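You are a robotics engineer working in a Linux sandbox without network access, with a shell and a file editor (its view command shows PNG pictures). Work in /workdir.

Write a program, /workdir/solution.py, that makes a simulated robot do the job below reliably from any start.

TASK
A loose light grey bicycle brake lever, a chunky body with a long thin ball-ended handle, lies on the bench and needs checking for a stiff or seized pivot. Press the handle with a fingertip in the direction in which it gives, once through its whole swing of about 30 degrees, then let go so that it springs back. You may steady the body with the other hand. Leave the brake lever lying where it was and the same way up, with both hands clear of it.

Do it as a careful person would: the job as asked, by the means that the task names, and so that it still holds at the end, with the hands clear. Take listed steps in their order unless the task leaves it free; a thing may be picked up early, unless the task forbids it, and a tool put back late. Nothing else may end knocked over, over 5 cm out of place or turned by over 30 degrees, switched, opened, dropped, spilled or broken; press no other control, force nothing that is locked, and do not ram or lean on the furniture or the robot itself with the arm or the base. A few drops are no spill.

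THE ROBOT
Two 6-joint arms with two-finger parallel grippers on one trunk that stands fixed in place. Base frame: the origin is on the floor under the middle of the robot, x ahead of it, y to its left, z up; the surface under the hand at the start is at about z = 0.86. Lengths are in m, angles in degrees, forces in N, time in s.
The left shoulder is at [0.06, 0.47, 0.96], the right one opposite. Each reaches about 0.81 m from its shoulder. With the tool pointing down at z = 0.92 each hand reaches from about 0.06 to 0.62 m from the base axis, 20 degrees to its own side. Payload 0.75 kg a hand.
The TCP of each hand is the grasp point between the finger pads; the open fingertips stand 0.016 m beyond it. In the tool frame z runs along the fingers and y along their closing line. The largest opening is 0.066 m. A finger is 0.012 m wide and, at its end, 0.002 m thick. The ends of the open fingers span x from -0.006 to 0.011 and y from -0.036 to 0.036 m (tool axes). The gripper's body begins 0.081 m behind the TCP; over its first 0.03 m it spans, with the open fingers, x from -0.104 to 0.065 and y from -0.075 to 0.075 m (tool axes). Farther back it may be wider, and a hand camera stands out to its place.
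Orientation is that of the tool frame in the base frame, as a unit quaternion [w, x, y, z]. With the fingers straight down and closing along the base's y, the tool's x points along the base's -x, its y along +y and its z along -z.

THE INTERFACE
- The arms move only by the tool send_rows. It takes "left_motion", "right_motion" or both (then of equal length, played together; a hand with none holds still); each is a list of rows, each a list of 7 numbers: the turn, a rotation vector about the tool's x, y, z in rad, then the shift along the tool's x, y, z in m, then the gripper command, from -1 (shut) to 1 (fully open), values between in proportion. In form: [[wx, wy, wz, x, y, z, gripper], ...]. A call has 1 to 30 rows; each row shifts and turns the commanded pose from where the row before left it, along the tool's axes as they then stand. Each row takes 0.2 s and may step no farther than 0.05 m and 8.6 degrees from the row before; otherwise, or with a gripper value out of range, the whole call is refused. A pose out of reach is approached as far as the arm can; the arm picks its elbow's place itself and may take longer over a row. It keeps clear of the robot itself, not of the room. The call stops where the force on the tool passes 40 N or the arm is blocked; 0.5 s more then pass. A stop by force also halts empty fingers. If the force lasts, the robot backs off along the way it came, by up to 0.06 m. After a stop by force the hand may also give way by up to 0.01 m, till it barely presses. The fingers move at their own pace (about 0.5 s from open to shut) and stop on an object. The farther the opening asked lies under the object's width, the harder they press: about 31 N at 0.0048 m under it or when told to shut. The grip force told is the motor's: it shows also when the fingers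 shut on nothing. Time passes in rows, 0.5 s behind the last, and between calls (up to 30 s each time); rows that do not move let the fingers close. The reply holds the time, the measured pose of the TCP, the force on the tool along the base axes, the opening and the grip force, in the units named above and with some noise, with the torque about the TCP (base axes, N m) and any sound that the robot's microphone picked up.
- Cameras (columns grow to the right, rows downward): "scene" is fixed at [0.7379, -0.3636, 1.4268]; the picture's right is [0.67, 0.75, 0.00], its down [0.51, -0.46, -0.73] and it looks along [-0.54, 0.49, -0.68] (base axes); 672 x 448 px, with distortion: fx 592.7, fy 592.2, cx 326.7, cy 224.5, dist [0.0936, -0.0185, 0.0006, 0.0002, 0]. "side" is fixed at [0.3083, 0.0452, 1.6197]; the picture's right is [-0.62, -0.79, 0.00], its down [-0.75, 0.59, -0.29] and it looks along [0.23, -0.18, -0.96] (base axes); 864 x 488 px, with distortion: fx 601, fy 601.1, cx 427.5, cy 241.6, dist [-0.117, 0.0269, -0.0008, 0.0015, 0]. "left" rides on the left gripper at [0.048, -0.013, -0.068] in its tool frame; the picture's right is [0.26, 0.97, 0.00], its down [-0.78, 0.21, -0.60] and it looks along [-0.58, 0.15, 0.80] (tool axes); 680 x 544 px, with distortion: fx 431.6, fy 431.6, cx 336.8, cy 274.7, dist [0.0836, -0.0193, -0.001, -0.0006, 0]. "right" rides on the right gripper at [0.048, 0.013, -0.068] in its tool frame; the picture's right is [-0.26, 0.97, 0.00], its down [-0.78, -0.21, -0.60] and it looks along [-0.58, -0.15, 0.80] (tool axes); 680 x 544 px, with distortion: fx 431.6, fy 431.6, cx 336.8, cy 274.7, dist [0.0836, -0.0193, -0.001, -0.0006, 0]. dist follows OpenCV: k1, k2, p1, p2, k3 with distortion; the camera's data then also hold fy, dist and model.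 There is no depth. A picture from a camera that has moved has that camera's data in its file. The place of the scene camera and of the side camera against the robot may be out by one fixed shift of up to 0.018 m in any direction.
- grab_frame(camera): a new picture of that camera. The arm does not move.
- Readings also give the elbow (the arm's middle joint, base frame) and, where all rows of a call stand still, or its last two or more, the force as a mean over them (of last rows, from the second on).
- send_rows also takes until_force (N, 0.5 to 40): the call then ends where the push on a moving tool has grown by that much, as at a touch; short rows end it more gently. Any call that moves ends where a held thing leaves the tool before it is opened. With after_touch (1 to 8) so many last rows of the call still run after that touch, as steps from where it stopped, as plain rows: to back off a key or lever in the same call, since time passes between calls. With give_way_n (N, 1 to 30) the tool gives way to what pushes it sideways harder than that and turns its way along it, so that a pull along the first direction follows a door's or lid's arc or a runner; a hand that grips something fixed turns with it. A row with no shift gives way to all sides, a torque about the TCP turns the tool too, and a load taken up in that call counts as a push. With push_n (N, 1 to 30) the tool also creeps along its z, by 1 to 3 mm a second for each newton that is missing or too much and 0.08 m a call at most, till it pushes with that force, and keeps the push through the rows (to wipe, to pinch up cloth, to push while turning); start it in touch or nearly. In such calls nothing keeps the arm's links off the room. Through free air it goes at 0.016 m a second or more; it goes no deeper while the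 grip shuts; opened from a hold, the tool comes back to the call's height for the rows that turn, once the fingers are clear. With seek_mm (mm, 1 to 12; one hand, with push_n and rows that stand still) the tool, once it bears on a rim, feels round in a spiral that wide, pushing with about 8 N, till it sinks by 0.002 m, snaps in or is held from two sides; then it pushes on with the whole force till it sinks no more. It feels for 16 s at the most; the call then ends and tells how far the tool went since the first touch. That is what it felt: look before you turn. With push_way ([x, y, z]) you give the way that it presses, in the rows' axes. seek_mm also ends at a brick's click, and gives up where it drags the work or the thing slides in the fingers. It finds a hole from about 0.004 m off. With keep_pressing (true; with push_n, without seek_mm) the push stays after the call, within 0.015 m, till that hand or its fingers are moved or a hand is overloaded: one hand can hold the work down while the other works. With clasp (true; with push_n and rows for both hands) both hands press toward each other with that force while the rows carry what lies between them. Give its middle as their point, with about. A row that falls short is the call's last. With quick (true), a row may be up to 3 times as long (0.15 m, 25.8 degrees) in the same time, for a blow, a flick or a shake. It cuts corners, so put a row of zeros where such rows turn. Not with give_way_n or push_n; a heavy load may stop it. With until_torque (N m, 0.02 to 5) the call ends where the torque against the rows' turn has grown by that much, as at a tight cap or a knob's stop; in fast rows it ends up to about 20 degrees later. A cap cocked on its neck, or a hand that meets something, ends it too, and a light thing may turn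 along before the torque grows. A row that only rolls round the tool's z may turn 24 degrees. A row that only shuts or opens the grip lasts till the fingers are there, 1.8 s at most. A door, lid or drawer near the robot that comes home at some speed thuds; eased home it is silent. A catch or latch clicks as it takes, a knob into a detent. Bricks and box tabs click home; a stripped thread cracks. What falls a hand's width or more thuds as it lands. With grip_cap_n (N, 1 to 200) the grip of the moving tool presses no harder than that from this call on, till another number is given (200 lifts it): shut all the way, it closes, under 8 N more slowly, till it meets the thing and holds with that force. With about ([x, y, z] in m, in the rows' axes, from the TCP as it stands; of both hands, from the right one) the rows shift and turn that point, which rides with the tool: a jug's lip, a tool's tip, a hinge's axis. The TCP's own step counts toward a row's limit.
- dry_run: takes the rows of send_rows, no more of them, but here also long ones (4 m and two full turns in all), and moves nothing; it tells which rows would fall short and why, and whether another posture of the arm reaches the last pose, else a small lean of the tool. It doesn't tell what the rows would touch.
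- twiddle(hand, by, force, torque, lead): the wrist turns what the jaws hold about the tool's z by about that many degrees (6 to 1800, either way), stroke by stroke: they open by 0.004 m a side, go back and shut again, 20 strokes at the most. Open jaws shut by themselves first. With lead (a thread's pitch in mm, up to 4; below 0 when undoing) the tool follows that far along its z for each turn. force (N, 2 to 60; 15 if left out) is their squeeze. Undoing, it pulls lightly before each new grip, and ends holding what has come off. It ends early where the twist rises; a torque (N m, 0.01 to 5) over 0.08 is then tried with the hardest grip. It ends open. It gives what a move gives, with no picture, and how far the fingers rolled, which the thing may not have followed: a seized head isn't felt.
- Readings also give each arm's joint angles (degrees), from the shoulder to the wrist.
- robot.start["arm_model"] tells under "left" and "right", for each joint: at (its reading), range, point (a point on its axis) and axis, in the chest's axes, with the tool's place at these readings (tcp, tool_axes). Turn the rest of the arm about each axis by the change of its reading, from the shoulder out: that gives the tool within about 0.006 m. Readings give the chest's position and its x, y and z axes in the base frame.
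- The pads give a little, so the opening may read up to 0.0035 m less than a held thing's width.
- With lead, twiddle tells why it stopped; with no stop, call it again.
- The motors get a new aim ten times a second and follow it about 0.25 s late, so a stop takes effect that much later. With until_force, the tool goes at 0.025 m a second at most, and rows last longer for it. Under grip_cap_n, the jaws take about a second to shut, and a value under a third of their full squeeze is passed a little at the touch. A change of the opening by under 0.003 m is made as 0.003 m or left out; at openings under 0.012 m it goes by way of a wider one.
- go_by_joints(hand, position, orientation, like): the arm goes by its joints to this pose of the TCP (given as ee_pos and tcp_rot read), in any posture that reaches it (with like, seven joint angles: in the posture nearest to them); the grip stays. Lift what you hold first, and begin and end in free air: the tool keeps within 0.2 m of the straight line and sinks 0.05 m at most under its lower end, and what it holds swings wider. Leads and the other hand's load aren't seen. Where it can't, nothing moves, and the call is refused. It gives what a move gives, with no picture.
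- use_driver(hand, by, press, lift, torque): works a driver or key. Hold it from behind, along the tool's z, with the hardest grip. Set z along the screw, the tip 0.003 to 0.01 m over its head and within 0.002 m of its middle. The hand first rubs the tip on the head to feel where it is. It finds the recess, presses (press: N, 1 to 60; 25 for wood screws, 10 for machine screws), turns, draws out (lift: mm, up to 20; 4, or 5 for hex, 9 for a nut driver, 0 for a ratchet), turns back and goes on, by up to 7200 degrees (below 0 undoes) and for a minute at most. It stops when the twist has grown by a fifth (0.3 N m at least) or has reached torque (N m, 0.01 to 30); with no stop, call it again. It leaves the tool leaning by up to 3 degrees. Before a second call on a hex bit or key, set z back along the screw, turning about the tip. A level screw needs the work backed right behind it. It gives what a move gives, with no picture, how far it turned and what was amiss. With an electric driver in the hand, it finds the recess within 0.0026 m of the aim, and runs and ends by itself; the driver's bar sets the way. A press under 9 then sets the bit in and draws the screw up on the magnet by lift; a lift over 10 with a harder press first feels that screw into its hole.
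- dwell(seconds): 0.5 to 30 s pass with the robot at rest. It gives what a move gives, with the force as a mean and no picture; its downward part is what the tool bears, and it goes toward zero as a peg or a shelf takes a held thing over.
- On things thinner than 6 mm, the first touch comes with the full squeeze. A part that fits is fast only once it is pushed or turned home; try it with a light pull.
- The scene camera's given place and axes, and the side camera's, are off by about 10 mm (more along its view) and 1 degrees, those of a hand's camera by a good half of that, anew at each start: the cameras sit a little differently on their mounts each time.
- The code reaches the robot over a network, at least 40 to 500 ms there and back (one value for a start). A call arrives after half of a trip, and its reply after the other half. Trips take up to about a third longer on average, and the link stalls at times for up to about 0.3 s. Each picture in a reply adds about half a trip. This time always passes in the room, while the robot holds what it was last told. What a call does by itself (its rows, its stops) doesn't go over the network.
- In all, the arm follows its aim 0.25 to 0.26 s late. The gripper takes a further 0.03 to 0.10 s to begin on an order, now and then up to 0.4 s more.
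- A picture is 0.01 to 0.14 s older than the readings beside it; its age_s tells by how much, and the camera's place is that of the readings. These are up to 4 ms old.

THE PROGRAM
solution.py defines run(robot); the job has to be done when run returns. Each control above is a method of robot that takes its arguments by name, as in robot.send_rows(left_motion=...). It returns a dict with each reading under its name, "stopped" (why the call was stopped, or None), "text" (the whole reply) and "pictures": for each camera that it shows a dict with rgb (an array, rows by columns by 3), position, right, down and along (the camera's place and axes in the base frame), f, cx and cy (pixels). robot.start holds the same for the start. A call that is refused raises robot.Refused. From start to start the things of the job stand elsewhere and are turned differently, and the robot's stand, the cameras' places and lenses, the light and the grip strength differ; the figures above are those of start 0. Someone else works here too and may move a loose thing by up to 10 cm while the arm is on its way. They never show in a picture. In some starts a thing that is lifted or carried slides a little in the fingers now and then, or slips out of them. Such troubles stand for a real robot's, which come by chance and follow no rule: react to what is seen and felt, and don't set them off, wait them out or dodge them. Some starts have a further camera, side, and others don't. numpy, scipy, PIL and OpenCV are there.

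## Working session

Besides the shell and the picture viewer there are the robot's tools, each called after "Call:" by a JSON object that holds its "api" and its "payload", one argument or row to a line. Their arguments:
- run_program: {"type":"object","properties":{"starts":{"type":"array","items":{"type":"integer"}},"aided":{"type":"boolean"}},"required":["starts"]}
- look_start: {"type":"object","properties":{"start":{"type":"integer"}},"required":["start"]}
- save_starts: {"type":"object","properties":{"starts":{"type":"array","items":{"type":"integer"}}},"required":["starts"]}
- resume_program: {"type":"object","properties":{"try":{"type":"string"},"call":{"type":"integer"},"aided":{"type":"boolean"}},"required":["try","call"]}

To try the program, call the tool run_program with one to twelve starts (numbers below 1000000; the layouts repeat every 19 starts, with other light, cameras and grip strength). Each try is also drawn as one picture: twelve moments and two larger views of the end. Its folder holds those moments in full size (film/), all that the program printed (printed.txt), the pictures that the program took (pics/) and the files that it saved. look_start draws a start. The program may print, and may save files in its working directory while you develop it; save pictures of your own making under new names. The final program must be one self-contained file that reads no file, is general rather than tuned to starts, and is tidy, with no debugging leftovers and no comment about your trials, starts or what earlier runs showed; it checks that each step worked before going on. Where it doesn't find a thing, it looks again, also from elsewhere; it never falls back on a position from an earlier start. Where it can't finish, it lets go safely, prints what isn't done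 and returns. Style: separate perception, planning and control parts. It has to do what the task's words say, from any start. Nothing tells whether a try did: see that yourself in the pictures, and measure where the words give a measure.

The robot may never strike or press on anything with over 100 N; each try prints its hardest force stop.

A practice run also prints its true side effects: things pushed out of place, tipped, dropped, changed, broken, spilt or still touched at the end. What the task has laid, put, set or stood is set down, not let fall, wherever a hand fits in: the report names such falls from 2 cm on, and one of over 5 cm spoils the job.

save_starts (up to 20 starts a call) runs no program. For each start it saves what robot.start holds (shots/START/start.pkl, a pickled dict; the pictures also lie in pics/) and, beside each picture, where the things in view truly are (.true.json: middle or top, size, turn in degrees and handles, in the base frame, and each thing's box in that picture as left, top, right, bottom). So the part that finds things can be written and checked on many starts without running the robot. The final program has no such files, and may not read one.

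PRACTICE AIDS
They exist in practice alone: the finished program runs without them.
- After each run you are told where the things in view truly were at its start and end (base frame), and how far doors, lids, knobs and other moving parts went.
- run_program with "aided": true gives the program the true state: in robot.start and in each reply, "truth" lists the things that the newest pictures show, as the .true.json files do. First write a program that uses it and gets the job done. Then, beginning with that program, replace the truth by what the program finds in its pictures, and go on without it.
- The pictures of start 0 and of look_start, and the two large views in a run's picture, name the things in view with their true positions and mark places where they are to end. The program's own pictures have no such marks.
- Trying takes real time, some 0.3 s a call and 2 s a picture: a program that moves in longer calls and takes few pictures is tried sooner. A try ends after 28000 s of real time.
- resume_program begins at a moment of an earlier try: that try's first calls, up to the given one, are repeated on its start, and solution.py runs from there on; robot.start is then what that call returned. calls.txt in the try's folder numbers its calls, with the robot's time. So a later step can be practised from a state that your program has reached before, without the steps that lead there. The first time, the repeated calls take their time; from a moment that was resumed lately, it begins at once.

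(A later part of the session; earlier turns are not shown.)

```bash
cd /workdir/work; cat p1_perc.py; cat dbg.py; cat exp_half.py; cat wid.py
```

```text
# ----------------------------------------------------------------------------
# Perception
# ----------------------------------------------------------------------------

class View:
    """One picture with its lens, its stated pose and the maps that edges are sought in."""

    def __init__(self, picture):
        self.pose = framed(picture["position"], [picture["right"], picture["down"], picture["along"]])
        self.focal = np.array([picture["f"], picture.get("fy", picture["f"])])
        self.centre = np.array([picture["cx"], picture["cy"]])
        self.distortion = np.array(picture.get("dist", np.zeros(5)), float)
        self.colour = cv2.GaussianBlur(np.asarray(picture["rgb"], np.float32), (0, 0), 0.8)
        self.size = np.array(self.colour.shape[1::-1])
        # Wood is much warmer in colour than grey metal, in light as in shadow.
        self.warmth = np.log((self.colour[..., 0] + 4) / (self.colour[..., 2] + 4))
        self.hidden = np.zeros(self.warmth.shape, np.uint8)

    def project(self, points):
        """Pixels of points that are given in the camera's frame."""
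        xy = points[..., :2] / np.maximum(points[..., 2:], 0.005)
        x, y = xy[..., 0], xy[..., 1]
        r2 = np.minimum(x * x + y * y, 1.6)
        k1, k2, p1, p2, k3 = self.distortion
        gain = 1 + r2 * (k1 + r2 * (k2 + r2 * k3))
        bent = np.stack([x * gain + 2 * p1 * x * y + p2 * (r2 + 2 * x * x),
                         y * gain + p1 * (r2 + 2 * y * y) + 2 * p2 * x * y], -1)
        return np.clip(bent * self.focal + self.centre, -8000, 8000)

    def mask(self, pieces):
        mask = np.zeros(self.warmth.shape, np.uint8)
        for piece in pieces:
            fill_hull(mask, self.project(piece))
        return mask

    def hide(self, pieces):
        """Leave out what these pieces, given in the camera's frame, cover."""
        self.hidden |= cv2.dilate(self.mask(pieces), np.ones((9, 9), np.uint8))

    def lookup(self, image, pixels):
        column, row = np.clip(np.round(pixels).astype(int), 0, self.size - 1).T
        return image[row, column]


def fill_hull(image, pixels):
    hull = cv2.convexHull(pixels.astype(np.float32))[:, 0]
    cv2.fillConvexPoly(image, np.round(hull * 16).astype(np.int32), 1, cv2.LINE_8, 4)


def sample(image, pixels):
    pixels = pixels.astype(np.float32)
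    return cv2.remap(image, pixels[..., 0], pixels[..., 1], cv2.INTER_LINEAR, borderMode=cv2.BORDER_REPLICATE)


class Outline:
    """Points on the visible silhouette of convex pieces that are given in a camera's frame."""

    def __init__(self, view, pieces, spacing=3.0):
        corners = np.vstack(pieces)
        pixels = view.project(corners)
        rows, offset = [], 0
        for index, piece in enumerate(pieces):
            own = pixels[offset:offset + len(piece)].astype(np.float32)
            hull = cv2.convexHull(own, returnPoints=False).ravel() + offset
            offset += len(piece)
            sides = pixels[np.roll(hull, -1)] - pixels[hull]
            lengths = np.linalg.norm(sides, axis=1) + 1e-9
            ends = np.cumsum(lengths)
            along = np.arange(0, ends[-1], spacing)
            k = np.searchsorted(ends, along)
            rows.append(np.column_stack([hull[k], np.roll(hull, -1)[k], 1 - (ends[k] - along) / lengths[k],
                                         sides[k, 1] / lengths[k], -sides[k, 0] / lengths[k],
                                         np.full(len(k), index)]))
        self.rows = np.vstack(rows)
        at, covered = view.project(self.points(corners)), view.mask(pieces)
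        keep = (at > 5).all(1) & (at < view.size - 5).all(1) & (view.lookup(view.hidden, at) == 0)
        for distance in (2, 4):
            keep &= view.lookup(covered, at + distance * self.normals) == 0
        self.rows, self.pixels = self.rows[keep], at[keep]

    @property
    def normals(self):
        return self.rows[:, 3:5]

    @property
    def piece(self):
        return self.rows[:, 5].astype(int)

    def points(self, corners):
        share = self.rows[:, 2:3]
        return corners[self.rows[:, 0].astype(int)] * (1 - share) + corners[self.rows[:, 1].astype(int)] * share


def find_edges(view, outline, reach, cue, least_step):
    """Along each normal, the offset of the edge at which the cue rises outward, and whether there is one."""
    offsets = np.arange(-reach - 4, reach + 4.1, 0.5)
    pixels = outline.pixels[:, None] + offsets[None, :, None] * outline.normals[:, None]
    sums = np.cumsum(sample(cue, pixels), axis=1)
    colour = sample(view.colour, pixels)
    k = np.arange(8, len(offsets) - 8)
    step = ((sums[:, k + 7] - sums[:, k + 1]) - (sums[:, k - 2] - sums[:, k - 8])) / 6
    sharpness = np.linalg.norm(colour[:, k + 1] - colour[:, k - 1], axis=2)
    nearness = np.exp(-0.5 * (offsets[k] / reach) ** 2)
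    best = (np.clip(step, 0, 2 * least_step) ** 2 * np.sqrt(sharpness) * nearness).argmax(1)
    return offsets[k][best], step[np.arange(len(best)), best] > least_step


@dataclass
class Fit:
    values: np.ndarray
    sigma: np.ndarray
    shown: np.ndarray
    matched: np.ndarray

    def share(self, pieces=slice(None)):
        """How much of the outline of these pieces lies on edges in the picture."""
        return self.matched[pieces].sum() / max(self.shown[pieces].sum(), 1)


def fit_outline(view, pieces_at, guess, spread, reaches, cue, least_step, start=None):
    """Move a model till its silhouette lies on the picture's edges.

    pieces_at(values) gives the model in the camera's frame; guess and spread are the
    values' prior, and reaches the search ranges in pixels, one for each round.
    """
    guess, spread = np.array(guess, float), np.array(spread, float)
    values = guess.copy() if start is None else np.array(start, float)
    count = len(pieces_at(values))
    fit = Fit(values, spread, np.zeros(count), np.zeros(count))
    for reach in reaches:
        outline = Outline(view, pieces_at(values))
        if len(outline.rows) < 10:
            break
        offset, found = find_edges(view, outline, reach, cue, least_step)

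        def along_normals(trial):
            return (view.project(outline.points(np.vstack(pieces_at(trial)))) * outline.normals).sum(1)

        here = along_normals(values)
        slopes = np.column_stack([(along_normals(values + 0.001 * nudge) - here) / 0.001
                                  for nudge in np.diag(spread)])
        scale, change = max(1.0, reach / 3), np.zeros(len(values))
        for _ in range(4):
            weights = found / (1 + ((offset - slopes @ change) / scale) ** 2) / (2 * scale) ** 2
            normal = slopes.T @ (slopes * weights[:, None]) + np.eye(len(values))
            change = np.linalg.solve(normal, slopes.T @ (weights * offset) + (guess - values) / spread)
        values = values + change * spread
        close = found & (np.abs(offset - slopes @ change) < 1.6)
        fit = Fit(values, spread * np.sqrt(np.diag(np.linalg.inv(normal))),
                  np.bincount(outline.piece, minlength=count), np.bincount(outline.piece, close, count))
    return fit


def calibrate_mount(view, stated, opening):
    """The hand camera's true pose in the tool frame, from the fingers in its picture, and how well they fit."""
    fingers = finger_pieces(opening, 0.09)

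    def mount_at(values):
        return Pose(stated.p + values[:3], rotation(values[3:]) @ stated.R)

    def pieces_at(values):
        return [mount_at(values).inverse().apply(finger) for finger in fingers]

    brightness = np.log(view.colour[..., 0] + 12)
    view.hidden[int(0.8 * view.size[1]):] = 1
    fits = [fit_outline(view, pieces_at, np.zeros(6), [0.005] * 3 + [0.5] * 3,
                        (45, 35, 25, 15, 8, 5, 3, 3), brightness, 0.25, start=[x, 0, z, 0, 0, 0])
            for x, z in ((0, 0), (0.007, 0.007), (-0.007, -0.007), (0.007, -0.007), (-0.007, 0.007))]
    view.hidden[:] = 0
    best = max(fits, key=Fit.share)
    return mount_at(best.values), min(best.share(0), best.share(1))


BODY_PIECES, HANDLE_PIECES = slice(0, len(BODY)), slice(len(BODY), None)


@dataclass
class Sighting:
    """The lever as one picture shows it, with the tilt that corrects the camera's stated axes."""
    lever: Lever
    skew: np.ndarray
    fit: Fit

    @property
    def score(self):
        return 2 * self.fit.matched.sum() - self.fit.shown.sum()

    def shows(self, parts, share):
        """Whether those of these parts that are in view lie on edges in the picture."""
        parts = [part for part in parts if self.fit.shown[part].sum() > 30]
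        return (sum(self.fit.matched[part].sum() for part in parts) > 50
                and all(self.fit.share(part) > share for part in parts))


@dataclass(frozen=True)
class Doubt:
    """How far each part of a guess may be off."""
    place: float
    height: float
    yaw: float
    skew: float
    swing: float = 0.01


FROM_AFAR = Doubt(place=0.02, height=0.008, yaw=8, skew=0.7)
FIRST_LOOK = Doubt(place=0.02, height=0.012, yaw=6, skew=4)
AT_REST = Doubt(place=0.006, height=0.006, yaw=2.5, skew=1.5)
UNDER_LOAD = Doubt(place=0.004, height=0.004, yaw=3, skew=1.5, swing=6)


def fit_lever(view, lever, doubt, reaches, carrier=None, skew=np.zeros(3), shift=np.zeros(3)):
    """Refine a guess of the lever in one view, beginning at that shift from it.

    carrier is (pose, mount): the camera sits at mount on that pose, whose axes are off by skew.
    """
    pose, mount = carrier or (view.pose, Pose(np.zeros(3), np.eye(3)))

    def pieces_at(values):
        camera = Pose(pose.p, rotation([*values[5:], 0]) @ pose.R) @ mount
        placed = camera.inverse() @ Pose(values[:3], about_z(values[3]))
        return [placed.apply(piece) for piece in lever_pieces(values[4])]

    rest = [lever.yaw, lever.swing, *skew[:2]]
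    spread = [doubt.place, doubt.place, doubt.height, doubt.yaw, doubt.swing, doubt.skew, doubt.skew]
    fit = fit_outline(view, pieces_at, [*lever.place, *rest], spread, reaches, view.warmth, 0.12,
                      start=[*(lever.place + shift), *rest])
    return Sighting(Lever(fit.values[:3], *fit.values[3:5]), np.append(fit.values[5:], 0), fit)


def best_of(sightings, parts, share):
    return max((s for s in sightings if s.shows(parts, share)), key=lambda s: s.score, default=None)


def search_lever(view, camera, middle, extent, count=4):
    """Rough places of the resting lever round a point: grey in its shape, with wood all round."""
    cell, level, half = 0.002, BENCH_Z + 0.03, 100
    steps = np.arange(-extent - 0.15, extent + 0.15, cell)
    x, y = np.meshgrid(middle[0] + steps, middle[1] + steps)
    inside_camera = camera.inverse().apply(np.stack([x, y, np.full_like(x, level)], -1))
    pixels = view.project(inside_camera)
    seen = (pixels > 0).all(-1) & (pixels < view.size - 1).all(-1) & (inside_camera[..., 2] > 0.03)
    seen &= sample(view.hidden, pixels) == 0
    if seen.sum() < 500:
        return []
    warmth, light = sample(view.warmth, pixels), sample(view.colour, pixels).mean(-1)
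    wood = seen & (light > np.median(light[seen])) & (warmth > np.percentile(warmth[seen], 40))
    wood_warmth = np.median(warmth[wood if wood.any() else seen])
    grey = np.clip((wood_warmth - warmth - 0.15) / 0.25, 0, 1)
    grey = np.where(seen, grey - 0.5, 0).astype(np.float32)

    def footprint(pieces, pose):
        stencil = np.zeros((2 * half + 1, 2 * half + 1), np.uint8)
        for piece in pieces:
            rays = pose.apply(piece) - camera.p
            on_level = camera.p + rays * ((level - camera.p[2]) / np.minimum(rays[:, 2:], -0.01))
            fill_hull(stencil, np.clip((on_level[:, :2] - pose.p[:2]) / cell + half, -500, 500))
        return stencil

    best, best_yaw = np.full(grey.shape, -9.0), np.zeros(grey.shape)
    for yaw in range(-180, 180, 5):
        pose = Pose(np.array([*middle[:2], BENCH_Z]), about_z(yaw))
        body, rod = footprint(BODY + HANDLE[:1], pose), footprint(HANDLE[1:], pose)
        margin = 1 - cv2.dilate(body | rod, np.ones((3, 3), np.uint8))
        scores = []
        for part in (body, rod):
            around = cv2.dilate(part, np.ones((11, 11), np.uint8)) & margin
            kernel = part / max(part.sum(), 1) - around / max(around.sum(), 1)
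            scores.append(cv2.filter2D(grey, -1, kernel.astype(np.float32), borderType=cv2.BORDER_CONSTANT))
        score = scores[0] + scores[1] + np.minimum(*scores)
        best_yaw[score > best] = yaw
        best = np.maximum(best, score)
    best[np.maximum(abs(x - middle[0]), abs(y - middle[1])) > extent] = -9
    found = []
    for _ in range(count):
        peak = np.unravel_index(best.argmax(), best.shape)
        found.append(Lever(np.array([x[peak], y[peak], BENCH_Z]), best_yaw[peak]))
        best[np.hypot(x - x[peak], y - y[peak]) < 0.025] = -9
    return found


def locate_lever(picture, middle, extent):
    """The resting lever in a fixed camera's picture, or None."""
    view = View(picture)
    best = best_of([fit_lever(view, rough, FROM_AFAR, (10, 8, 6, 4, 3, 3))
                    for rough in search_lever(view, view.pose, middle, extent)],
                   (BODY_PIECES, HANDLE_PIECES), 0.45)
    return best and replace(best.lever, place=np.append(best.lever.place[:2], BENCH_Z))


class Eye:
    """A hand's camera, and where it has seen the lever in terms of that hand's own readings."""
    REACHES = (30, 22, 16, 12, 8, 6, 4, 3, 3)

    def __init__(self, picture, tool, opening, parts):
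        view = View(picture)
        self.stated = self.mount = tool.inverse() @ view.pose
        self.mount_quality = 0.5
        self.calibrate(view, opening)
        self.parts = parts
        self.lever, self.skew = None, np.zeros(3)

    def calibrate(self, view, opening):
        """Find out how the camera sits, unless an earlier picture has shown that well."""
        if self.mount_quality < 0.85:
            mount, quality = calibrate_mount(view, self.stated, opening)
            if quality > self.mount_quality:
                self.mount, self.mount_quality = mount, quality

    def view_of(self, picture, opening):
        view = View(picture)
        self.calibrate(view, opening)
        view.hide([self.mount.inverse().apply(finger) for finger in finger_pieces(opening, 0.08)])
        return view, (view.pose @ self.stated.inverse(), self.mount)

    def accept(self, sightings):
        best = best_of(sightings, self.parts, 0.6)
        if best:
            self.lever, self.skew = best.lever, best.skew
        return best is not None

    def search(self, picture, opening, spot):
        """Seek the lever anywhere round a spot; tells whether it is there."""
        view, carrier = self.view_of(picture, opening)
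        return self.accept([fit_lever(view, rough, FIRST_LOOK, self.REACHES, carrier)
                            for rough in search_lever(view, carrier[0] @ self.mount, spot, 0.15)])

    def track(self, picture, opening, guess, doubt):
        """Seek the lever close to a guess; tells whether it is there."""
        view, carrier = self.view_of(picture, opening)

        def fits(steps):
            return [fit_lever(view, guess, doubt, self.REACHES, carrier, self.skew,
                              doubt.place * np.array([x, y, 0])) for x in steps for y in steps]

        return (doubt is not FIRST_LOOK and self.accept(fits([0]))) or self.accept(fits([-0.8, 0, 0.8]))

    def levelled(self, tool):
        return Pose(tool.p, rotation(self.skew) @ tool.R)

    def on_lever(self, tool):
        """A pose that the hand reads, in the lever's frame."""
        return self.lever.pose.inverse() @ self.levelled(tool)

    def reading_for(self, pose, lever=None):
        """What the hand will read at a pose that is given in the lever's frame."""
        tool = (lever or self.lever).pose @ pose
        return Pose(tool.p, rotation(-self.skew) @ tool.R)




# ---------------- debug ----------------
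import pickle as _pk, sys as _sys
np.set_printoptions(precision=1, suppress=True, linewidth=220)
_LOG=[]; _N=[0]; _TR=[None]; _OUT=[]
def _p(*a):
    _OUT.append(' '.join(str(x) for x in a)); open('log.txt','w').write('\n'.join(_OUT)+'\n')
def _tr(r):
    T={t['name']:t for t in r.get('truth',[])}
    if not T: return ''
    return (T.get('brake lever arm',{}).get('now'),*[T.get('brake lever',{}).get(k) for k in('centre','yaw','tilt')])
_STD=('time_s','left_','right_','chest','stops so far')
def _extra(r): return [l for l in r['text'].split('\n') if l and not l.startswith(_STD) and 'joints allow' not in l and not l.startswith('truth')]
def _who(k=2):
    f=_sys._getframe(k); n=[]
    while f and f.f_code.co_name!='attempt': n.append(f.f_code.co_name); f=f.f_back
    return '<'.join(x for x in n if not x.startswith('_'))[:34]
_follow=Hand.follow
def _f(s,path,force=NO_FORCE,learn=False):
    q0=s.angles; ok=_follow(s,path,force,learn); r=s.link.reply; G=path[-1]
    o='left' if s.name=='right' else 'right'
    _LOG.append(dict(n=s.name,q0=q0,q=s.angles,play=s.play(),strain=s.strain,J=s.arm.forward(s.angles)[1],F=r[s.name+'_wrist_force'],M=r[s.name+'_moment'],ok=ok,who=_who(),wd=s.arm.stretch(s.pose),force=force)); _pk.dump(_LOG,open('log.pkl','wb'))
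    _p(f"t{r['time_s']:.0f} {s.name[0]} {_who()} err {(s.pose.p-G.p)*1e3} {np.linalg.norm(rotation_vector(s.pose.R@G.R.T)):.1f} play {s.play()} wd {s.arm.stretch(s.pose):.3f} F {np.round(r[s.name+'_wrist_force'])} ff {np.linalg.norm(force):.1f} w {s.opening*1e3:.1f}",(f"oF {np.round(r[o+'_wrist_force'])} {r[o+'_moment']} {r[o+'_width']}" if 'advance' in _who() else ''),r['stopped'] or '',_extra(r) or '')
    return ok
Hand.follow=_f
_sf=Hand.set_fingers
def _g(s,opening,rows=5):
    _sf(s,opening,rows); r=s.link.reply
    if rows>1: _p(f"   fingers {s.name[0]} {s.opening*1e3:.1f} {r[s.name+'_finger_force']}",r['stopped'] or '',_extra(r) or '')
Hand.set_fingers=_g
def _pic(s,camera):
    r=s.robot.grab_frame(camera=camera); _TR[0]=_tr(r); return r['pictures'][camera]
Link.picture=_pic
_vo=Eye.view_of
def _v(s,picture,opening):
    v,c=_vo(s,picture,opening); s._last=(picture,v,c); return v,c
Eye.view_of=_v
_acc=Eye.accept
def _a(s,sightings):
    ok=_acc(s,sightings); picture,v,(tool,mount)=s._last
    g=best_of(sightings,s.parts,0.6) or max(sightings,key=lambda x:x.score,default=None)
    name='l' if len(s.parts)==2 else 'r'
    im=np.ascontiguousarray(picture['rgb'][...,::-1])
    if g:
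        cam=Pose(tool.p,rotation(g.skew)@tool.R)
        _p(f"     look{_N[0]} {name} {'' if ok else 'FAILED'} x{len(sightings)} {g.lever.place*1e3} yaw {g.lever.yaw:.1f} sw {g.lever.swing:.1f} skew {g.skew[:2]} q {g.fit.share(BODY_PIECES):.2f} {g.fit.share(HANDLE_PIECES):.2f} n{g.fit.matched.sum():.0f} mq {s.mount_quality:.2f} tip {(g.lever.pose.inverse()@cam).apply(FINGERTIP)*1e3} T {_TR[0]}")
        for p in Outline(v,[((cam@mount).inverse()@g.lever.pose).apply(q) for q in lever_pieces(g.lever.swing)]).pixels: cv2.circle(im,tuple(int(a) for a in np.round(p*16)),12,(0,255,0) if ok else (0,0,255),-1,16,4)
    cv2.putText(im,f'{_N[0]} {name} {_who()}',(5,25),0,.7,(0,255,255),2); cv2.imwrite(f'ov{_N[0]:02d}.jpg',im); _N[0]+=1
    return ok
Eye.accept=_a
_ov=Job.overview
def _o(s):
    l=_ov(s); _p('overview',l and (l.place*1e3,round(l.yaw,1)),_TR[0]); return l
Job.overview=_o
_cw=choose_work_place
def choose_work_place(a,b,lever,x):
    w=_cw(a,b,lever,x); _p('work',(w.place-lever.place)*1e3,w.yaw-lever.yaw); return w
_ti=Trouble.__init__
def _t(s,*a): _p('TROUBLE',*a); print('trouble:',*a); _ti(s,*a)
Trouble.__init__=_t
_adv=Stroke.watch
def _w(s):
    _adv(s); _p(f'        finger {s.finger:.1f} swing {s.swing:.1f} force {s.force:.1f}')
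Stroke.watch=_w
STEADYING_FORCE=1.5
def _press(self):
    for _ in range(4):
        self.advance(6.5-min(self.finger,0)); self.watch()
        r=self.left.link.reply; print('swing %.1f'%self.swing,r['left_moment'],r['left_width'],r['left_finger_force'])
        if self.swing>14: break
Stroke.press=_press
from lib import *
from scipy.spatial import ConvexHull
from scipy.optimize import linprog
np.set_printoptions(precision=1,suppress=True,linewidth=220)
def cyl(a,b,r):
    a=np.array(a,float);b=np.array(b,float);ax=unit(b-a);u=unit(np.cross(ax,UP if abs(ax[2])<.9 else (1,0,0)));t=np.linspace(0,2*np.pi,32,endpoint=False)[:,None]
    c=r*(np.cos(t)*u+np.sin(t)*np.cross(ax,u)); return np.vstack([a+c,b+c])
P=[prism(PLATE,22.9,28.6),cyl((-29.9,37.7,13.7),(-35.6,1.1,13.9),12.2),cyl((0,0,.5),(0,0,24),5.6)]
def H(p): return np.unique(ConvexHull(p).equations.round(6),axis=0)
E_=[H(p) for p in P]; EH=[H(prism(HANDLE_ROOT,29.9,35.5)@about_z(-30).T)]
def side(T,eqs,s):
    # extreme tool-y of the body inside the pad's outline (pad slope included)
    best=(-99,None,None)
    for k,e in enumerate(eqs):
        A=e[:,:3]@T.R; b=-(e[:,3]+e[:,:3]@(T.p*1e3))
        A=np.vstack([A,[0,0,1],[1,0,8.3/39.4],[-1,0,13.2/39.4]]); b=np.r_[b,15.4,10.3+15.4*8.3/39.4,-.5+15.4*13.2/39.4]
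        c=np.array([0,s,3.3/39.4]); r=linprog(-c,A_ub=A,b_ub=b,bounds=(None,None))
        if r.status==0:
            v=c@r.x-15.4*3.3/39.4+.5
            if v>best[0]: best=(v,k,T.R@r.x+T.p*1e3)
    return best
if __name__=='__main__':
  for lean,z in ((30,10),(30,6),(24,8)):
    print('lean',lean,'z',z)
    xs=np.arange(-16,1,2.)
    print('   x   ',' '.join('%13.0f'%x for x in xs))
    for h in (1,5,9,13,17,21,25,29):
        row=[]
        for x in xs:
            T=tool_pose(about_z(h)@[x/1e3,.02,z/1e3],h,lean,way(h))
            a,b=side(T,E_,-1),side(T,E_,1); hh=side(T,EH,1)
            row.append('%5.1f %s%s %4.1f'%(a[0]+b[0],'PTp'[a[1]],'PTp'[b[1]],min(b[0]-hh[0],99)))
        print('h %4d '%h,' '.join(row))
```

View /workdir/start0/pics/000_scene.png

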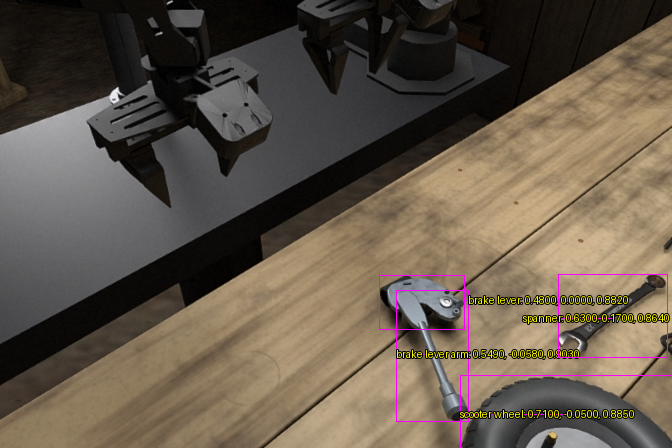

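```bash
cd /workdir; ls; ls tries* 2>/dev/null | head -40; cat work/sheet.py
```

```text
pics
runs
shots
solution.py
start0
work
import sys,glob,cv2,numpy as np
d=glob.glob(f'/workdir/runs/{sys.argv[1]}*')[0]; fs=sorted(glob.glob(d+'/ov*.jpg'))
if len(sys.argv)>2: fs=[fs[int(k)] for k in sys.argv[2:]]
n=4 if len(fs)>6 else 3; w=1600//n
ims=[cv2.resize(cv2.imread(f),(w,int(w*.8)),interpolation=cv2.INTER_AREA) for f in fs]
while len(ims)%n: ims.append(ims[0]*0)
cv2.imwrite('/workdir/work/z.png',np.vstack([np.hstack(ims[r:r+n]) for r in range(0,len(ims),n)]))
```

```bash
cd /workdir; ls runs; ls runs/011*/ runs/011*/pics | head -120
```

```text
002_start0
003_start4
004_start4
005_start18
006_start18
006_start4
007_start4
008_start4
009_start4
010_start4
011_start4
012_start0
012_start1
012_start16
012_start2
012_start5
012_start8
runs/011_start4/:
calls.txt
film
film.png
log.pkl
log.txt
ov00.jpg
ov01.jpg
ov02.jpg
ov03.jpg
ov04.jpg
ov05.jpg
ov06.jpg
ov07.jpg
ov08.jpg
ov09.jpg
ov10.jpg
ov11.jpg
ov12.jpg
ov13.jpg
ov14.jpg
ov15.jpg
ov16.jpg
ov17.jpg
ov18.jpg
ov19.jpg
ov20.jpg
ov21.jpg
ov22.jpg
ov23.jpg
ov24.jpg
ov25.jpg
ov26.jpg
ov27.jpg
pics
printed.txt
solution.py

runs/011_start4/pics:
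000_left.json
000_left.png
000_right.json
000_right.png
000_scene.json
000_scene.png
000_side.json
000_side.png
002_scene.json
002_scene.png
006_left.json
006_left.png
010_left.json
010_left.png
012_left.json
012_left.png
014_left.json
014_left.png
017_left.json
017_left.png
019_left.json
019_left.png
021_left.json
021_left.png
025_right.json
025_right.png
028_right.json
028_right.png
030_right.json
030_right.png
031_left.json
031_left.png
034_left.json
034_left.png
036_left.json
036_left.png
038_left.json
038_left.png
041_left.json
041_left.png
043_left.json
043_left.png
045_left.json
045_left.png
048_left.json
048_left.png
050_left.json
050_left.png
052_left.json
052_left.png
055_left.json
055_left.png
057_left.json
057_left.png
062_left.json
062_left.png
```

```bash
cd /workdir/work; python3 sheet.py 011 0 2 4 9 12 15; cat ../runs/011_start4/log.txt | cut -c1-220 | sed -n 20,75p
```

```text
t36 r move<steer<close_in<set_fingertip< err [ 0.6  0.1 -2.4] 0.4 play [-0.2  2.2 -0.8  0.5  0.5 -0.3] wd 0.498 F [14.  8. -3.] ff 0.0 w 41.8   
     look8 r  x1 [377.1 -21.5 861.1] yaw -6.0 sw 0.0 skew [4.3 3.4] q 0.00 0.81 n205 mq 0.50 tip [106.7 -68.3  50.9] T (-0.0, [0.386, 0.003, 0.882], -100.0, 0)
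t38 r move<steer<close_in<set_fingertip< err [-0.3 -1.3 -1.9] 0.5 play [-0.3 -0.5  0.6  0.4  0.7 -0.6] wd 0.499 F [-16. -12.   1.] ff 0.0 w 41.8   
     look9 r  x1 [377.7 -21.5 860.8] yaw -6.2 sw 0.0 skew [4.3 3.3] q 0.00 0.82 n294 mq 0.50 tip [104.9 -54.6  27.7] T (-0.0, [0.386, 0.003, 0.882], -100.0, 0)
     look10 l  x1 [392.1  -3.9 855.9] yaw -5.3 sw 0.5 skew [-0.4 -2.5] q 0.77 0.97 n266 mq 1.00 tip [-15.1  15.8   4. ] T (-0.0, [0.386, 0.003, 0.882], -100.0, 0)
t41 r advance<press<press_handle err [-0.7  2.9  3.9] 0.7 play [-0.1  1.8 -0.7  0.7  0.3 -0.4] wd 0.455 F [19. 16. -4.] ff 0.0 w 42.8 oF [-1. -2. 11.] [-0.06, -0.09, -0.57] 0.0512  
     look11 l  x1 [392.1  -4.4 855.8] yaw -5.9 sw 6.1 skew [-0.6 -2. ] q 0.84 1.00 n279 mq 1.00 tip [-15.4  15.8   3.9] T (6.6, [0.386, 0.003, 0.882], -100.0, 0)
        finger 6.6 swing 6.1 force 1.1
t43 r advance<press<press_handle err [-1.5  3.4  4.1] 0.8 play [ 0.2  1.7 -0.8 -0.   0.4 -0.2] wd 0.434 F [20. 17. -3.] ff 1.1 w 43.1 oF [-0. -1. 11.] [-0.02, -0.17, -0.75] 0.0512  
     look12 l  x1 [392.   -4.7 856.6] yaw -6.9 sw 13.0 skew [-0.7 -2.5] q 0.76 1.00 n265 mq 1.00 tip [-15.3  15.8   3.7] T (13.3, [0.386, 0.002, 0.882], -101.0, 1)
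        finger 13.3 swing 13.0 force 1.8
t46 r advance<press<press_handle err [-1.9  2.8  4.8] 1.0 play [ 0.1  1.5 -0.5  0.3  0.3 -0.5] wd 0.413 F [21. 18. -2.] ff 1.8 w 43.4 oF [-1. -2. 10.] [0.19, -0.24, -0.92] 0.0512  
     look13 l  x1 [390.6  -6.  856.2] yaw -7.7 sw 19.4 skew [-1.2 -1.8] q 0.77 1.00 n279 mq 1.00 tip [-15.4  15.8   3.8] T (19.5, [0.385, 0.001, 0.883], -102.0, 2)
        finger 19.9 swing 19.4 force 2.1
t48 r advance<press<press_handle err [-1.8  3.4  6.4] 1.4 play [-0.   1.3 -0.5  0.8  0.1 -1.4] wd 0.396 F [20. 19. -2.] ff 2.1 w 43.4 oF [-2. -3. 12.] [0.27, -0.29, -1.14] 0.0521  
     look14 l  x1 [388.5  -9.2 856.5] yaw -10.7 sw 22.8 skew [-1.3 -0.6] q 0.75 0.99 n268 mq 1.00 tip [-16.4  16.3   3.6] T (23.0, [0.383, -0.002, 0.884], -105.0, 2)
        finger 23.8 swing 22.8 force 2.5
t50 r advance<press<press_handle err [-0.8  4.1  6.3] 1.3 play [ 0.   1.5 -0.9  0.4 -0.3 -1. ] wd 0.382 F [21. 19. -4.] ff 2.5 w 43.4 oF [-2. -3. 11.] [0.4, -0.48, -1.35] 0.0533  
     look15 l  x1 [387.3 -12.5 855.9] yaw -14.8 sw 25.8 skew [-0.6 -1.1] q 0.70 0.97 n256 mq 1.00 tip [-17.9  17.1   4.5] T (25.7, [0.384, -0.006, 0.883], -109.0, 1)
        finger 26.8 swing 25.8 force 3.4
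t52 r advance<press<press_handle err [-3.   3.9  5.6] 1.3 play [ 0.2  1.3 -0.5  0.2 -0.4 -0.4] wd 0.369 F [18. 17. -5.] ff 3.4 w 43.4 oF [-4. -4. 11.] [0.24, -0.69, -1.38] 0.0552  
     look16 l  x1 [386.1 -16.  855.6] yaw -21.2 sw 27.5 skew [-1.3 -1.1] q 0.80 0.93 n260 mq 1.00 tip [-21.2  17.3   4.6] T (27.3, [0.385, -0.01, 0.882], -116.0, 1)
        finger 28.8 swing 27.5 force 2.4
t54 r advance<press<press_handle err [-0.4  5.6  6.4] 1.9 play [-0.1  1.5 -0.9  0.4 -0.9 -1.2] wd 0.364 F [19. 19. -7.] ff 2.4 w 43.4 oF [-4. -4. 11.] [0.13, -0.59, -1.54] 0.0555  ['heard: thud']
     look17 l  x1 [381.6 -19.5 856.4] yaw -22.7 sw 29.2 skew [-1.6 -1.4] q 0.75 0.90 n246 mq 1.00 tip [-21.3  17.    4.2] T (29.5, [0.38, -0.013, 0.882], -117.0, 0)
        finger 30.8 swing 29.2 force 3.1
t56 r advance<press<press_handle err [-3.1  0.8  2.1] 0.6 play [ 0. -0.  0.  0. -0. -0.] wd 0.356 F [-2.  0.  1.] ff 3.1 w 41.8 oF [-2.  5.  1.] [0.33, 0.06, 0.25] 0.0 stopped in row 3 (left hand): the held thing left th
     look18 l FAILED x1 [381.6 -19.5 856.4] yaw -22.7 sw 29.7 skew [-1.6 -1.4] q 0.00 0.00 n0 mq 1.00 tip [-23.6  23.8   3.1] T (-0.0, [0.456, -0.088, 0.882], 167.0, 0)
     look19 l FAILED x9 [381.6 -19.5 856.4] yaw -22.7 sw 29.7 skew [-1.6 -1.4] q 0.00 0.00 n0 mq 1.00 tip [-23.6  23.8   3.1] T (-0.0, [0.456, -0.088, 0.882], 167.0, 0)
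TROUBLE the left hand's camera lost sight of the lever
t58 r advance<let_go<press_handle err [-1.1 -0.  -0.2] 0.6 play [ 0.1 -0.7  0.9  0.5  0.3 -0.3] wd 0.373 F [-11. -10.   1.] ff 1.5 w 41.8 oF [-3.  7. -1.] [0.31, 0.07, 0.19] 0.0  
     look20 l FAILED x1 [381.6 -19.5 856.4] yaw -22.7 sw 21.5 skew [-1.6 -1.4] q 0.00 0.00 n0 mq 1.00 tip [-23.3  23.2   3.4] T (-0.0, [0.459, -0.082, 0.882], -178.0, 0)
     look21 l FAILED x9 [381.6 -19.5 856.4] yaw -22.7 sw 21.5 skew [-1.6 -1.4] q 0.00 0.00 n0 mq 1.00 tip [-23.3  23.2   3.4] T (-0.0, [0.459, -0.082, 0.882], -178.0, 0)
TROUBLE the left hand's camera lost sight of the lever
t60 r advance<let_go<press_handle err [0.4 1.3 0.1] 0.6 play [ 0.1 -0.4  0.6  1.1 -0.3 -1.3] wd 0.412 F [-14. -10.   0.] ff 0.0 w 41.8 oF [-2.  5. -0.] [0.24, 0.02, 0.2] 0.0  
     look22 l FAILED x1 [381.6 -19.5 856.4] yaw -22.7 sw 9.7 skew [-1.6 -1.4] q 0.00 0.00 n0 mq 1.00 tip [-23.3  22.9   3.7] T (-0.0, [0.461, -0.081, 0.882], -162.0, 0)
     look23 l FAILED x9 [381.6 -19.5 856.4] yaw -22.7 sw 9.7 skew [-1.6 -1.4] q 0.00 0.00 n0 mq 1.00 tip [-23.3  22.9   3.7] T (-0.0, [0.461, -0.081, 0.882], -162.0, 0)
TROUBLE the left hand's camera lost sight of the lever
t62 r advance<let_go<press_handle err [0.5 1.4 0.1] 0.4 play [ 0.1 -0.3  0.3  0.6  0.  -0.6] wd 0.429 F [-15.  -9.  -1.] ff 0.0 w 41.8 oF [-2.  4.  0.] [0.21, 0.03, 0.16] 0.0  
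     look24 l FAILED x1 [381.6 -19.5 856.4] yaw -22.7 sw 9.7 skew [-1.6 -1.4] q 0.00 0.00 n0 mq 1.00 tip [-23.2  22.6   3.8] T (-0.0, [0.462, -0.08, 0.882], -156.0, 0)
     look25 l FAILED x9 [381.6 -19.5 856.4] yaw -22.7 sw 9.7 skew [-1.6 -1.4] q 0.00 0.00 n0 mq 1.00 tip [-23.2  22.6   3.8] T (-0.0, [0.462, -0.08, 0.882], -156.0, 0)
TROUBLE the left hand's camera lost sight of the lever
t65 r back_out<back_off<press_handle err [2.6 0.1 6. ] 0.8 play [-0.   1.8  0.1  0.6  0.  -0.5] wd 0.440 F [ -0.  -0. -11.] ff 0.0 w 41.8   
t67 r travel<withdraw<put_back err [-1.6 -0.8  4.4] 1.4 play [-0.3  1.1 -0.2  0.9 -0.5 -1. ] wd 0.369 F [12.  7.  2.] ff 0.0 w 41.8   
t71 l slide<put_back err [-3.7 -4.5  0.4] 0.9 play [ 0.1 -0.4  0.2  0.3 -0.3 -0.4] wd 0.561 F [-9. 26.  0.] ff 1.5 w 0.0   
     look26 l FAILED x1 [384.5 -13.  856.3] yaw 3.2 sw 0.0 skew [-1.6 -1.4] q 0.00 0.00 n0 mq 1.00 tip [-23.   21.9   3.6] T (-0.0, [0.462, -0.08, 0.882], -155.0, 0)
     look27 l FAILED x9 [384.5 -13.  856.3] yaw 3.2 sw 0.0 skew [-1.6 -1.4] q 0.00 0.00 n0 mq 1.00 tip [-23.   21.9   3.6] T (-0.0, [0.462, -0.08, 0.882], -155.0, 0)
TROUBLE the left hand's camera lost sight of the lever
   fingers l 66.0 0.0  
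t76 l back_out<back_off<withdraw err [-2.1 -4.4  0.9] 0.7 play [ 0.   2.  -1.3  0.  -0.2 -0.2] wd 0.551 F [  8. -25.  -1.] ff 0.0 w 66.0   
t79 l travel<withdraw err [-3.  -0.6  4.9] 1.8 play [ 0.3  0.4 -0.2  0.4 -0.4  0.1] wd 0.368 F [  6. -12.   6.] ff 0.0 w 66.0   
```

View /workdir/work/z.png

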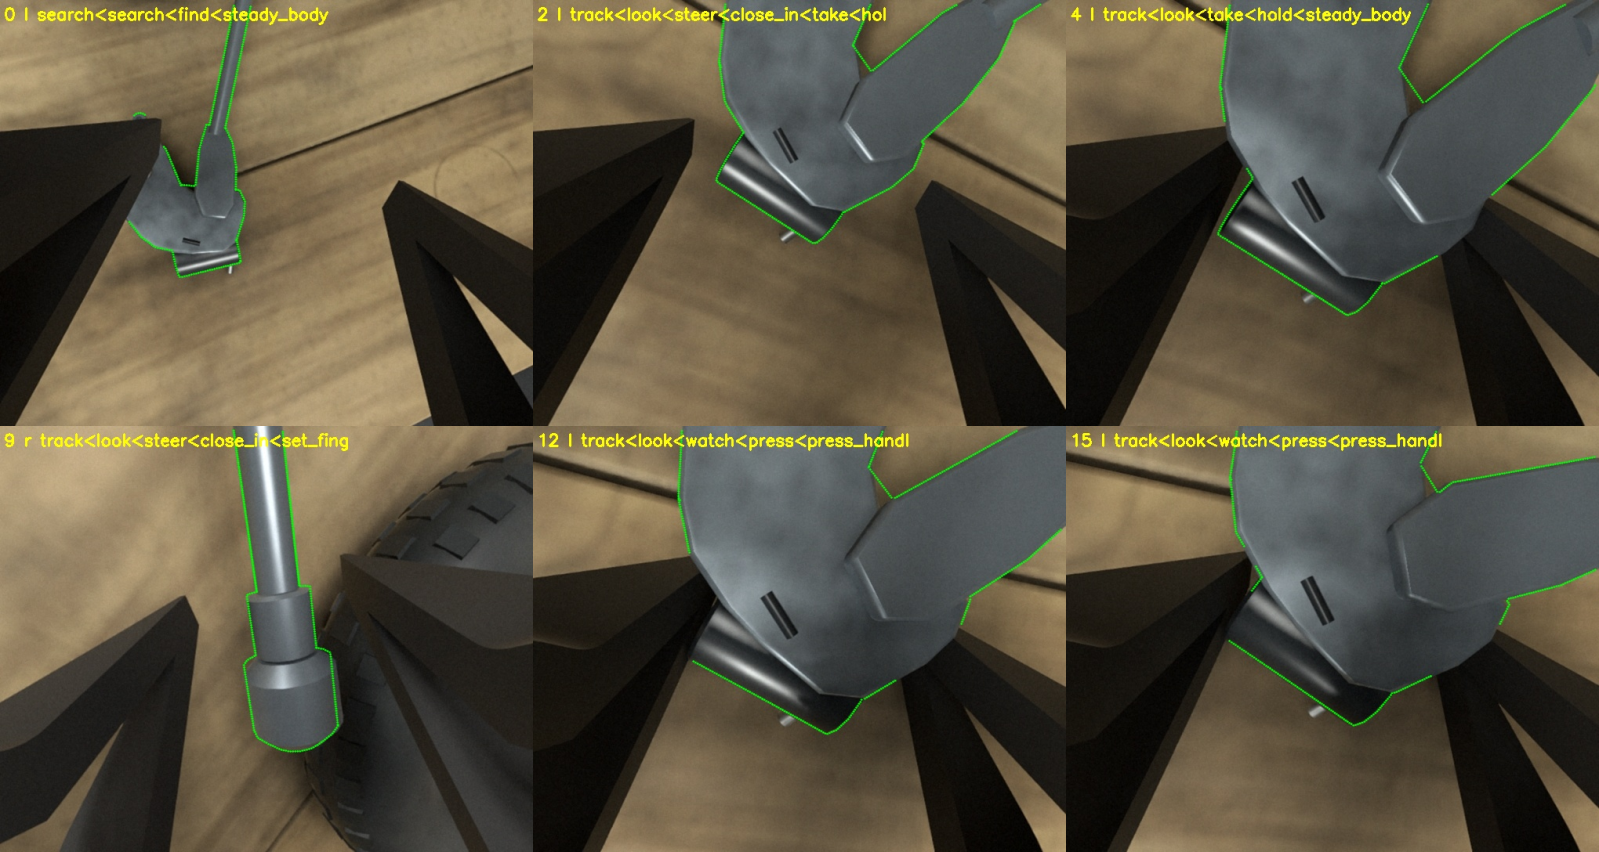

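```bash
cd /workdir; cat shots/1/pics/*scene*.true.json 2>/dev/null | head -60 || ls shots/1; ls shots/1 shots/1/pics; ls runs/002_start0/pics | head -60; ls runs/003_start4/pics | grep png | tr '\n' ' '
```

```text
{"time_s": 0.0, "things": [{"name": "brake lever arm", "centre": [0.449, -0.008, 0.903], "moves": "turns", "axis": [0.0, 0.0, -1.0], "pivot": [0.384, 0.029, 0.889], "now": -0.0, "shut_open": [0.0, 30.0], "box": [358, 271, 440, 404]}, {"name": "brake lever", "centre": [0.38, 0.05, 0.882], "size": [0.067, 0.1, 0.046], "yaw": -90.0, "tilt": 0, "foot_top_z": [0.859, 0.905], "box": [340, 253, 424, 307]}, {"name": "spanner", "centre": [0.53, 0.22, 0.864], "size": [0.174, 0.03, 0.009], "yaw": -96.0, "tilt": 1, "foot_top_z": [0.858, 0.869], "handles": [[0.529, 0.219, 0.864]], "box": [513, 219, 607, 312]}, {"name": "sanding block", "centre": [0.54, -0.23, 0.875], "size": [0.11, 0.062, 0.03], "yaw": -170.0, "tilt": 0, "foot_top_z": [0.86, 0.89]}, {"name": "scooter wheel", "centre": [0.61, 0.0, 0.885], "size": [0.224, 0.224, 0.071], "yaw": -180.0, "tilt": 0, "foot_top_z": [0.85, 0.92], "box": [435, 341, 658, 457]}, {"name": "hex key", "centre": [0.61, 0.26, 0.862], "size": [0.095, 0.036, 0.005], "yaw": -110.0, "tilt": 0, "foot_top_z": [0.86, 0.865], "handles": [[0.599, 0.274, 0.862]], "box": [604, 250, 662, 308]}, {"name": "right bench drawer", "centre": [0.424, -0.25, 0.723], "handles": [[0.19, -0.25, 0.745]], "moves": "slides", "axis": [-1.0, 0.0, 0.0], "now": 0.0, "shut_open": [0.0, 0.34]}, {"name": "hub nut", "centre": [0.67, 0.145, 0.944], "size": [0.02, 0.017, 0.012], "yaw": 180.0, "tilt": 0, "foot_top_z": [0.938, 0.95]}, {"name": "wheel hub", "centre": [0.67, 0.145, 0.909], "size": [0.056, 0.056, 0.098], "yaw": 180.0, "tilt": 0, "foot_top_z": [0.86, 0.958], "box":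 [624, 326, 675, 409]}, {"name": "nut", "centre": [0.59, 0.32, 0.864], "size": [0.019, 0.016, 0.008], "yaw": -140.0, "tilt": 0, "foot_top_z": [0.86, 0.868], "box": [637, 230, 655, 244]}, {"name": "nut", "centre": [0.59, 0.355, 0.864], "size": [0.019, 0.016, 0.008], "yaw": -160.0, "tilt": 0, "foot_top_z": [0.86, 0.868], "box": [648, 212, 667, 227]}, {"name": "sponge", "centre": [0.68, -0.24, 0.876], "corners": [[0.635, -0.27, 0.863], [0.725, -0.27, 0.863], [0.725, -0.21, 0.863], [0.635, -0.21, 0.889]], "top_z": 0.892}, {"name": "nut", "centre": [0.59, 0.39, 0.864], "size": [0.019, 0.016, 0.008], "yaw": -180.0, "tilt": 0, "foot_top_z": [0.86, 0.868], "box": [659, 196, 673, 211]}, {"name": "cross screwdriver", "centre": [0.51, 0.46, 0.875], "size": [0.204, 0.034, 0.031], "yaw": -85.0, "tilt": 0, "foot_top_z": [0.86, 0.891], "handles": [[0.505, 0.516, 0.875]], "box": [602, 89, 670, 190]}, {"name": "grease tin", "centre": [0.67, 0.36, 0.874], "size": [0.072, 0.072, 0.028], "yaw": -180.0, "tilt": 0, "foot_top_z": [0.86, 0.888]}, {"name": "short mudguard", "centre": [0.34, -0.55, 0.886], "size": [0.195, 0.06, 0.052], "yaw": -92.0, "tilt": 0, "foot_top_z": [0.86, 0.912]}]}shots/1:
pics
start.pkl

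shots/1/pics:
000_left.json
000_left.png
000_left.true.json
000_right.json
000_right.png
000_right.true.json
000_scene.json
000_scene.png
000_scene.true.json
000_side.json
000_side.png
000_side.true.json
000_left.json
000_left.png
000_right.json
000_right.png
000_scene.json
000_scene.png
000_side.json
000_side.png
004_left.json
004_left.png
007_left.json
007_left.png
009_left.json
009_left.png
011_left.json
011_left.png
013_left.json
013_left.png
015_left.json
015_left.png
018_left.json
018_left.png
020_left.json
020_left.png
023_left.json
023_left.png
025_left.json
025_left.png
028_left.json
028_left.png
029_scene.json
029_scene.png
033_right.json
033_right.png
035_right.json
035_right.png
038_right.json
038_right.png
040_right.json
040_right.png
043_right.json
043_right.png
045_right.json
045_right.png
046_scene.json
046_scene.png
000_left.png 000_right.png 000_scene.png 000_side.png 003_left.png 006_left.png 008_left.png 010_left.png 013_left.png 015_left.png 018_left.png 020_left.png 023_left.png 025_left.png 028_left.png 030_left.png 033_left.png 034_scene.png 038_right.png 040_right.png 042_right.png 045_right.png 047_right.png 050_right.png 052_right.png 055_right.png 057_right.png 060_right.png 062_right.png 065_right.png 066_scene.png 068_scene.png 069_side.png 
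```

```bash
cd /workdir; python3 -c "
import cv2,glob,numpy as np
fs=['runs/002_start0/pics/%s.png'%n for n in ('004_left','007_left','009_left','011_left','013_left','015_left')]
ims=[cv2.resize(cv2.imread(f),(600,480)) for f in fs]
cv2.imwrite('work/z.png',np.vstack([np.hstack(ims[:3]),np.hstack(ims[3:])]))"
```

```text
(no output)
```

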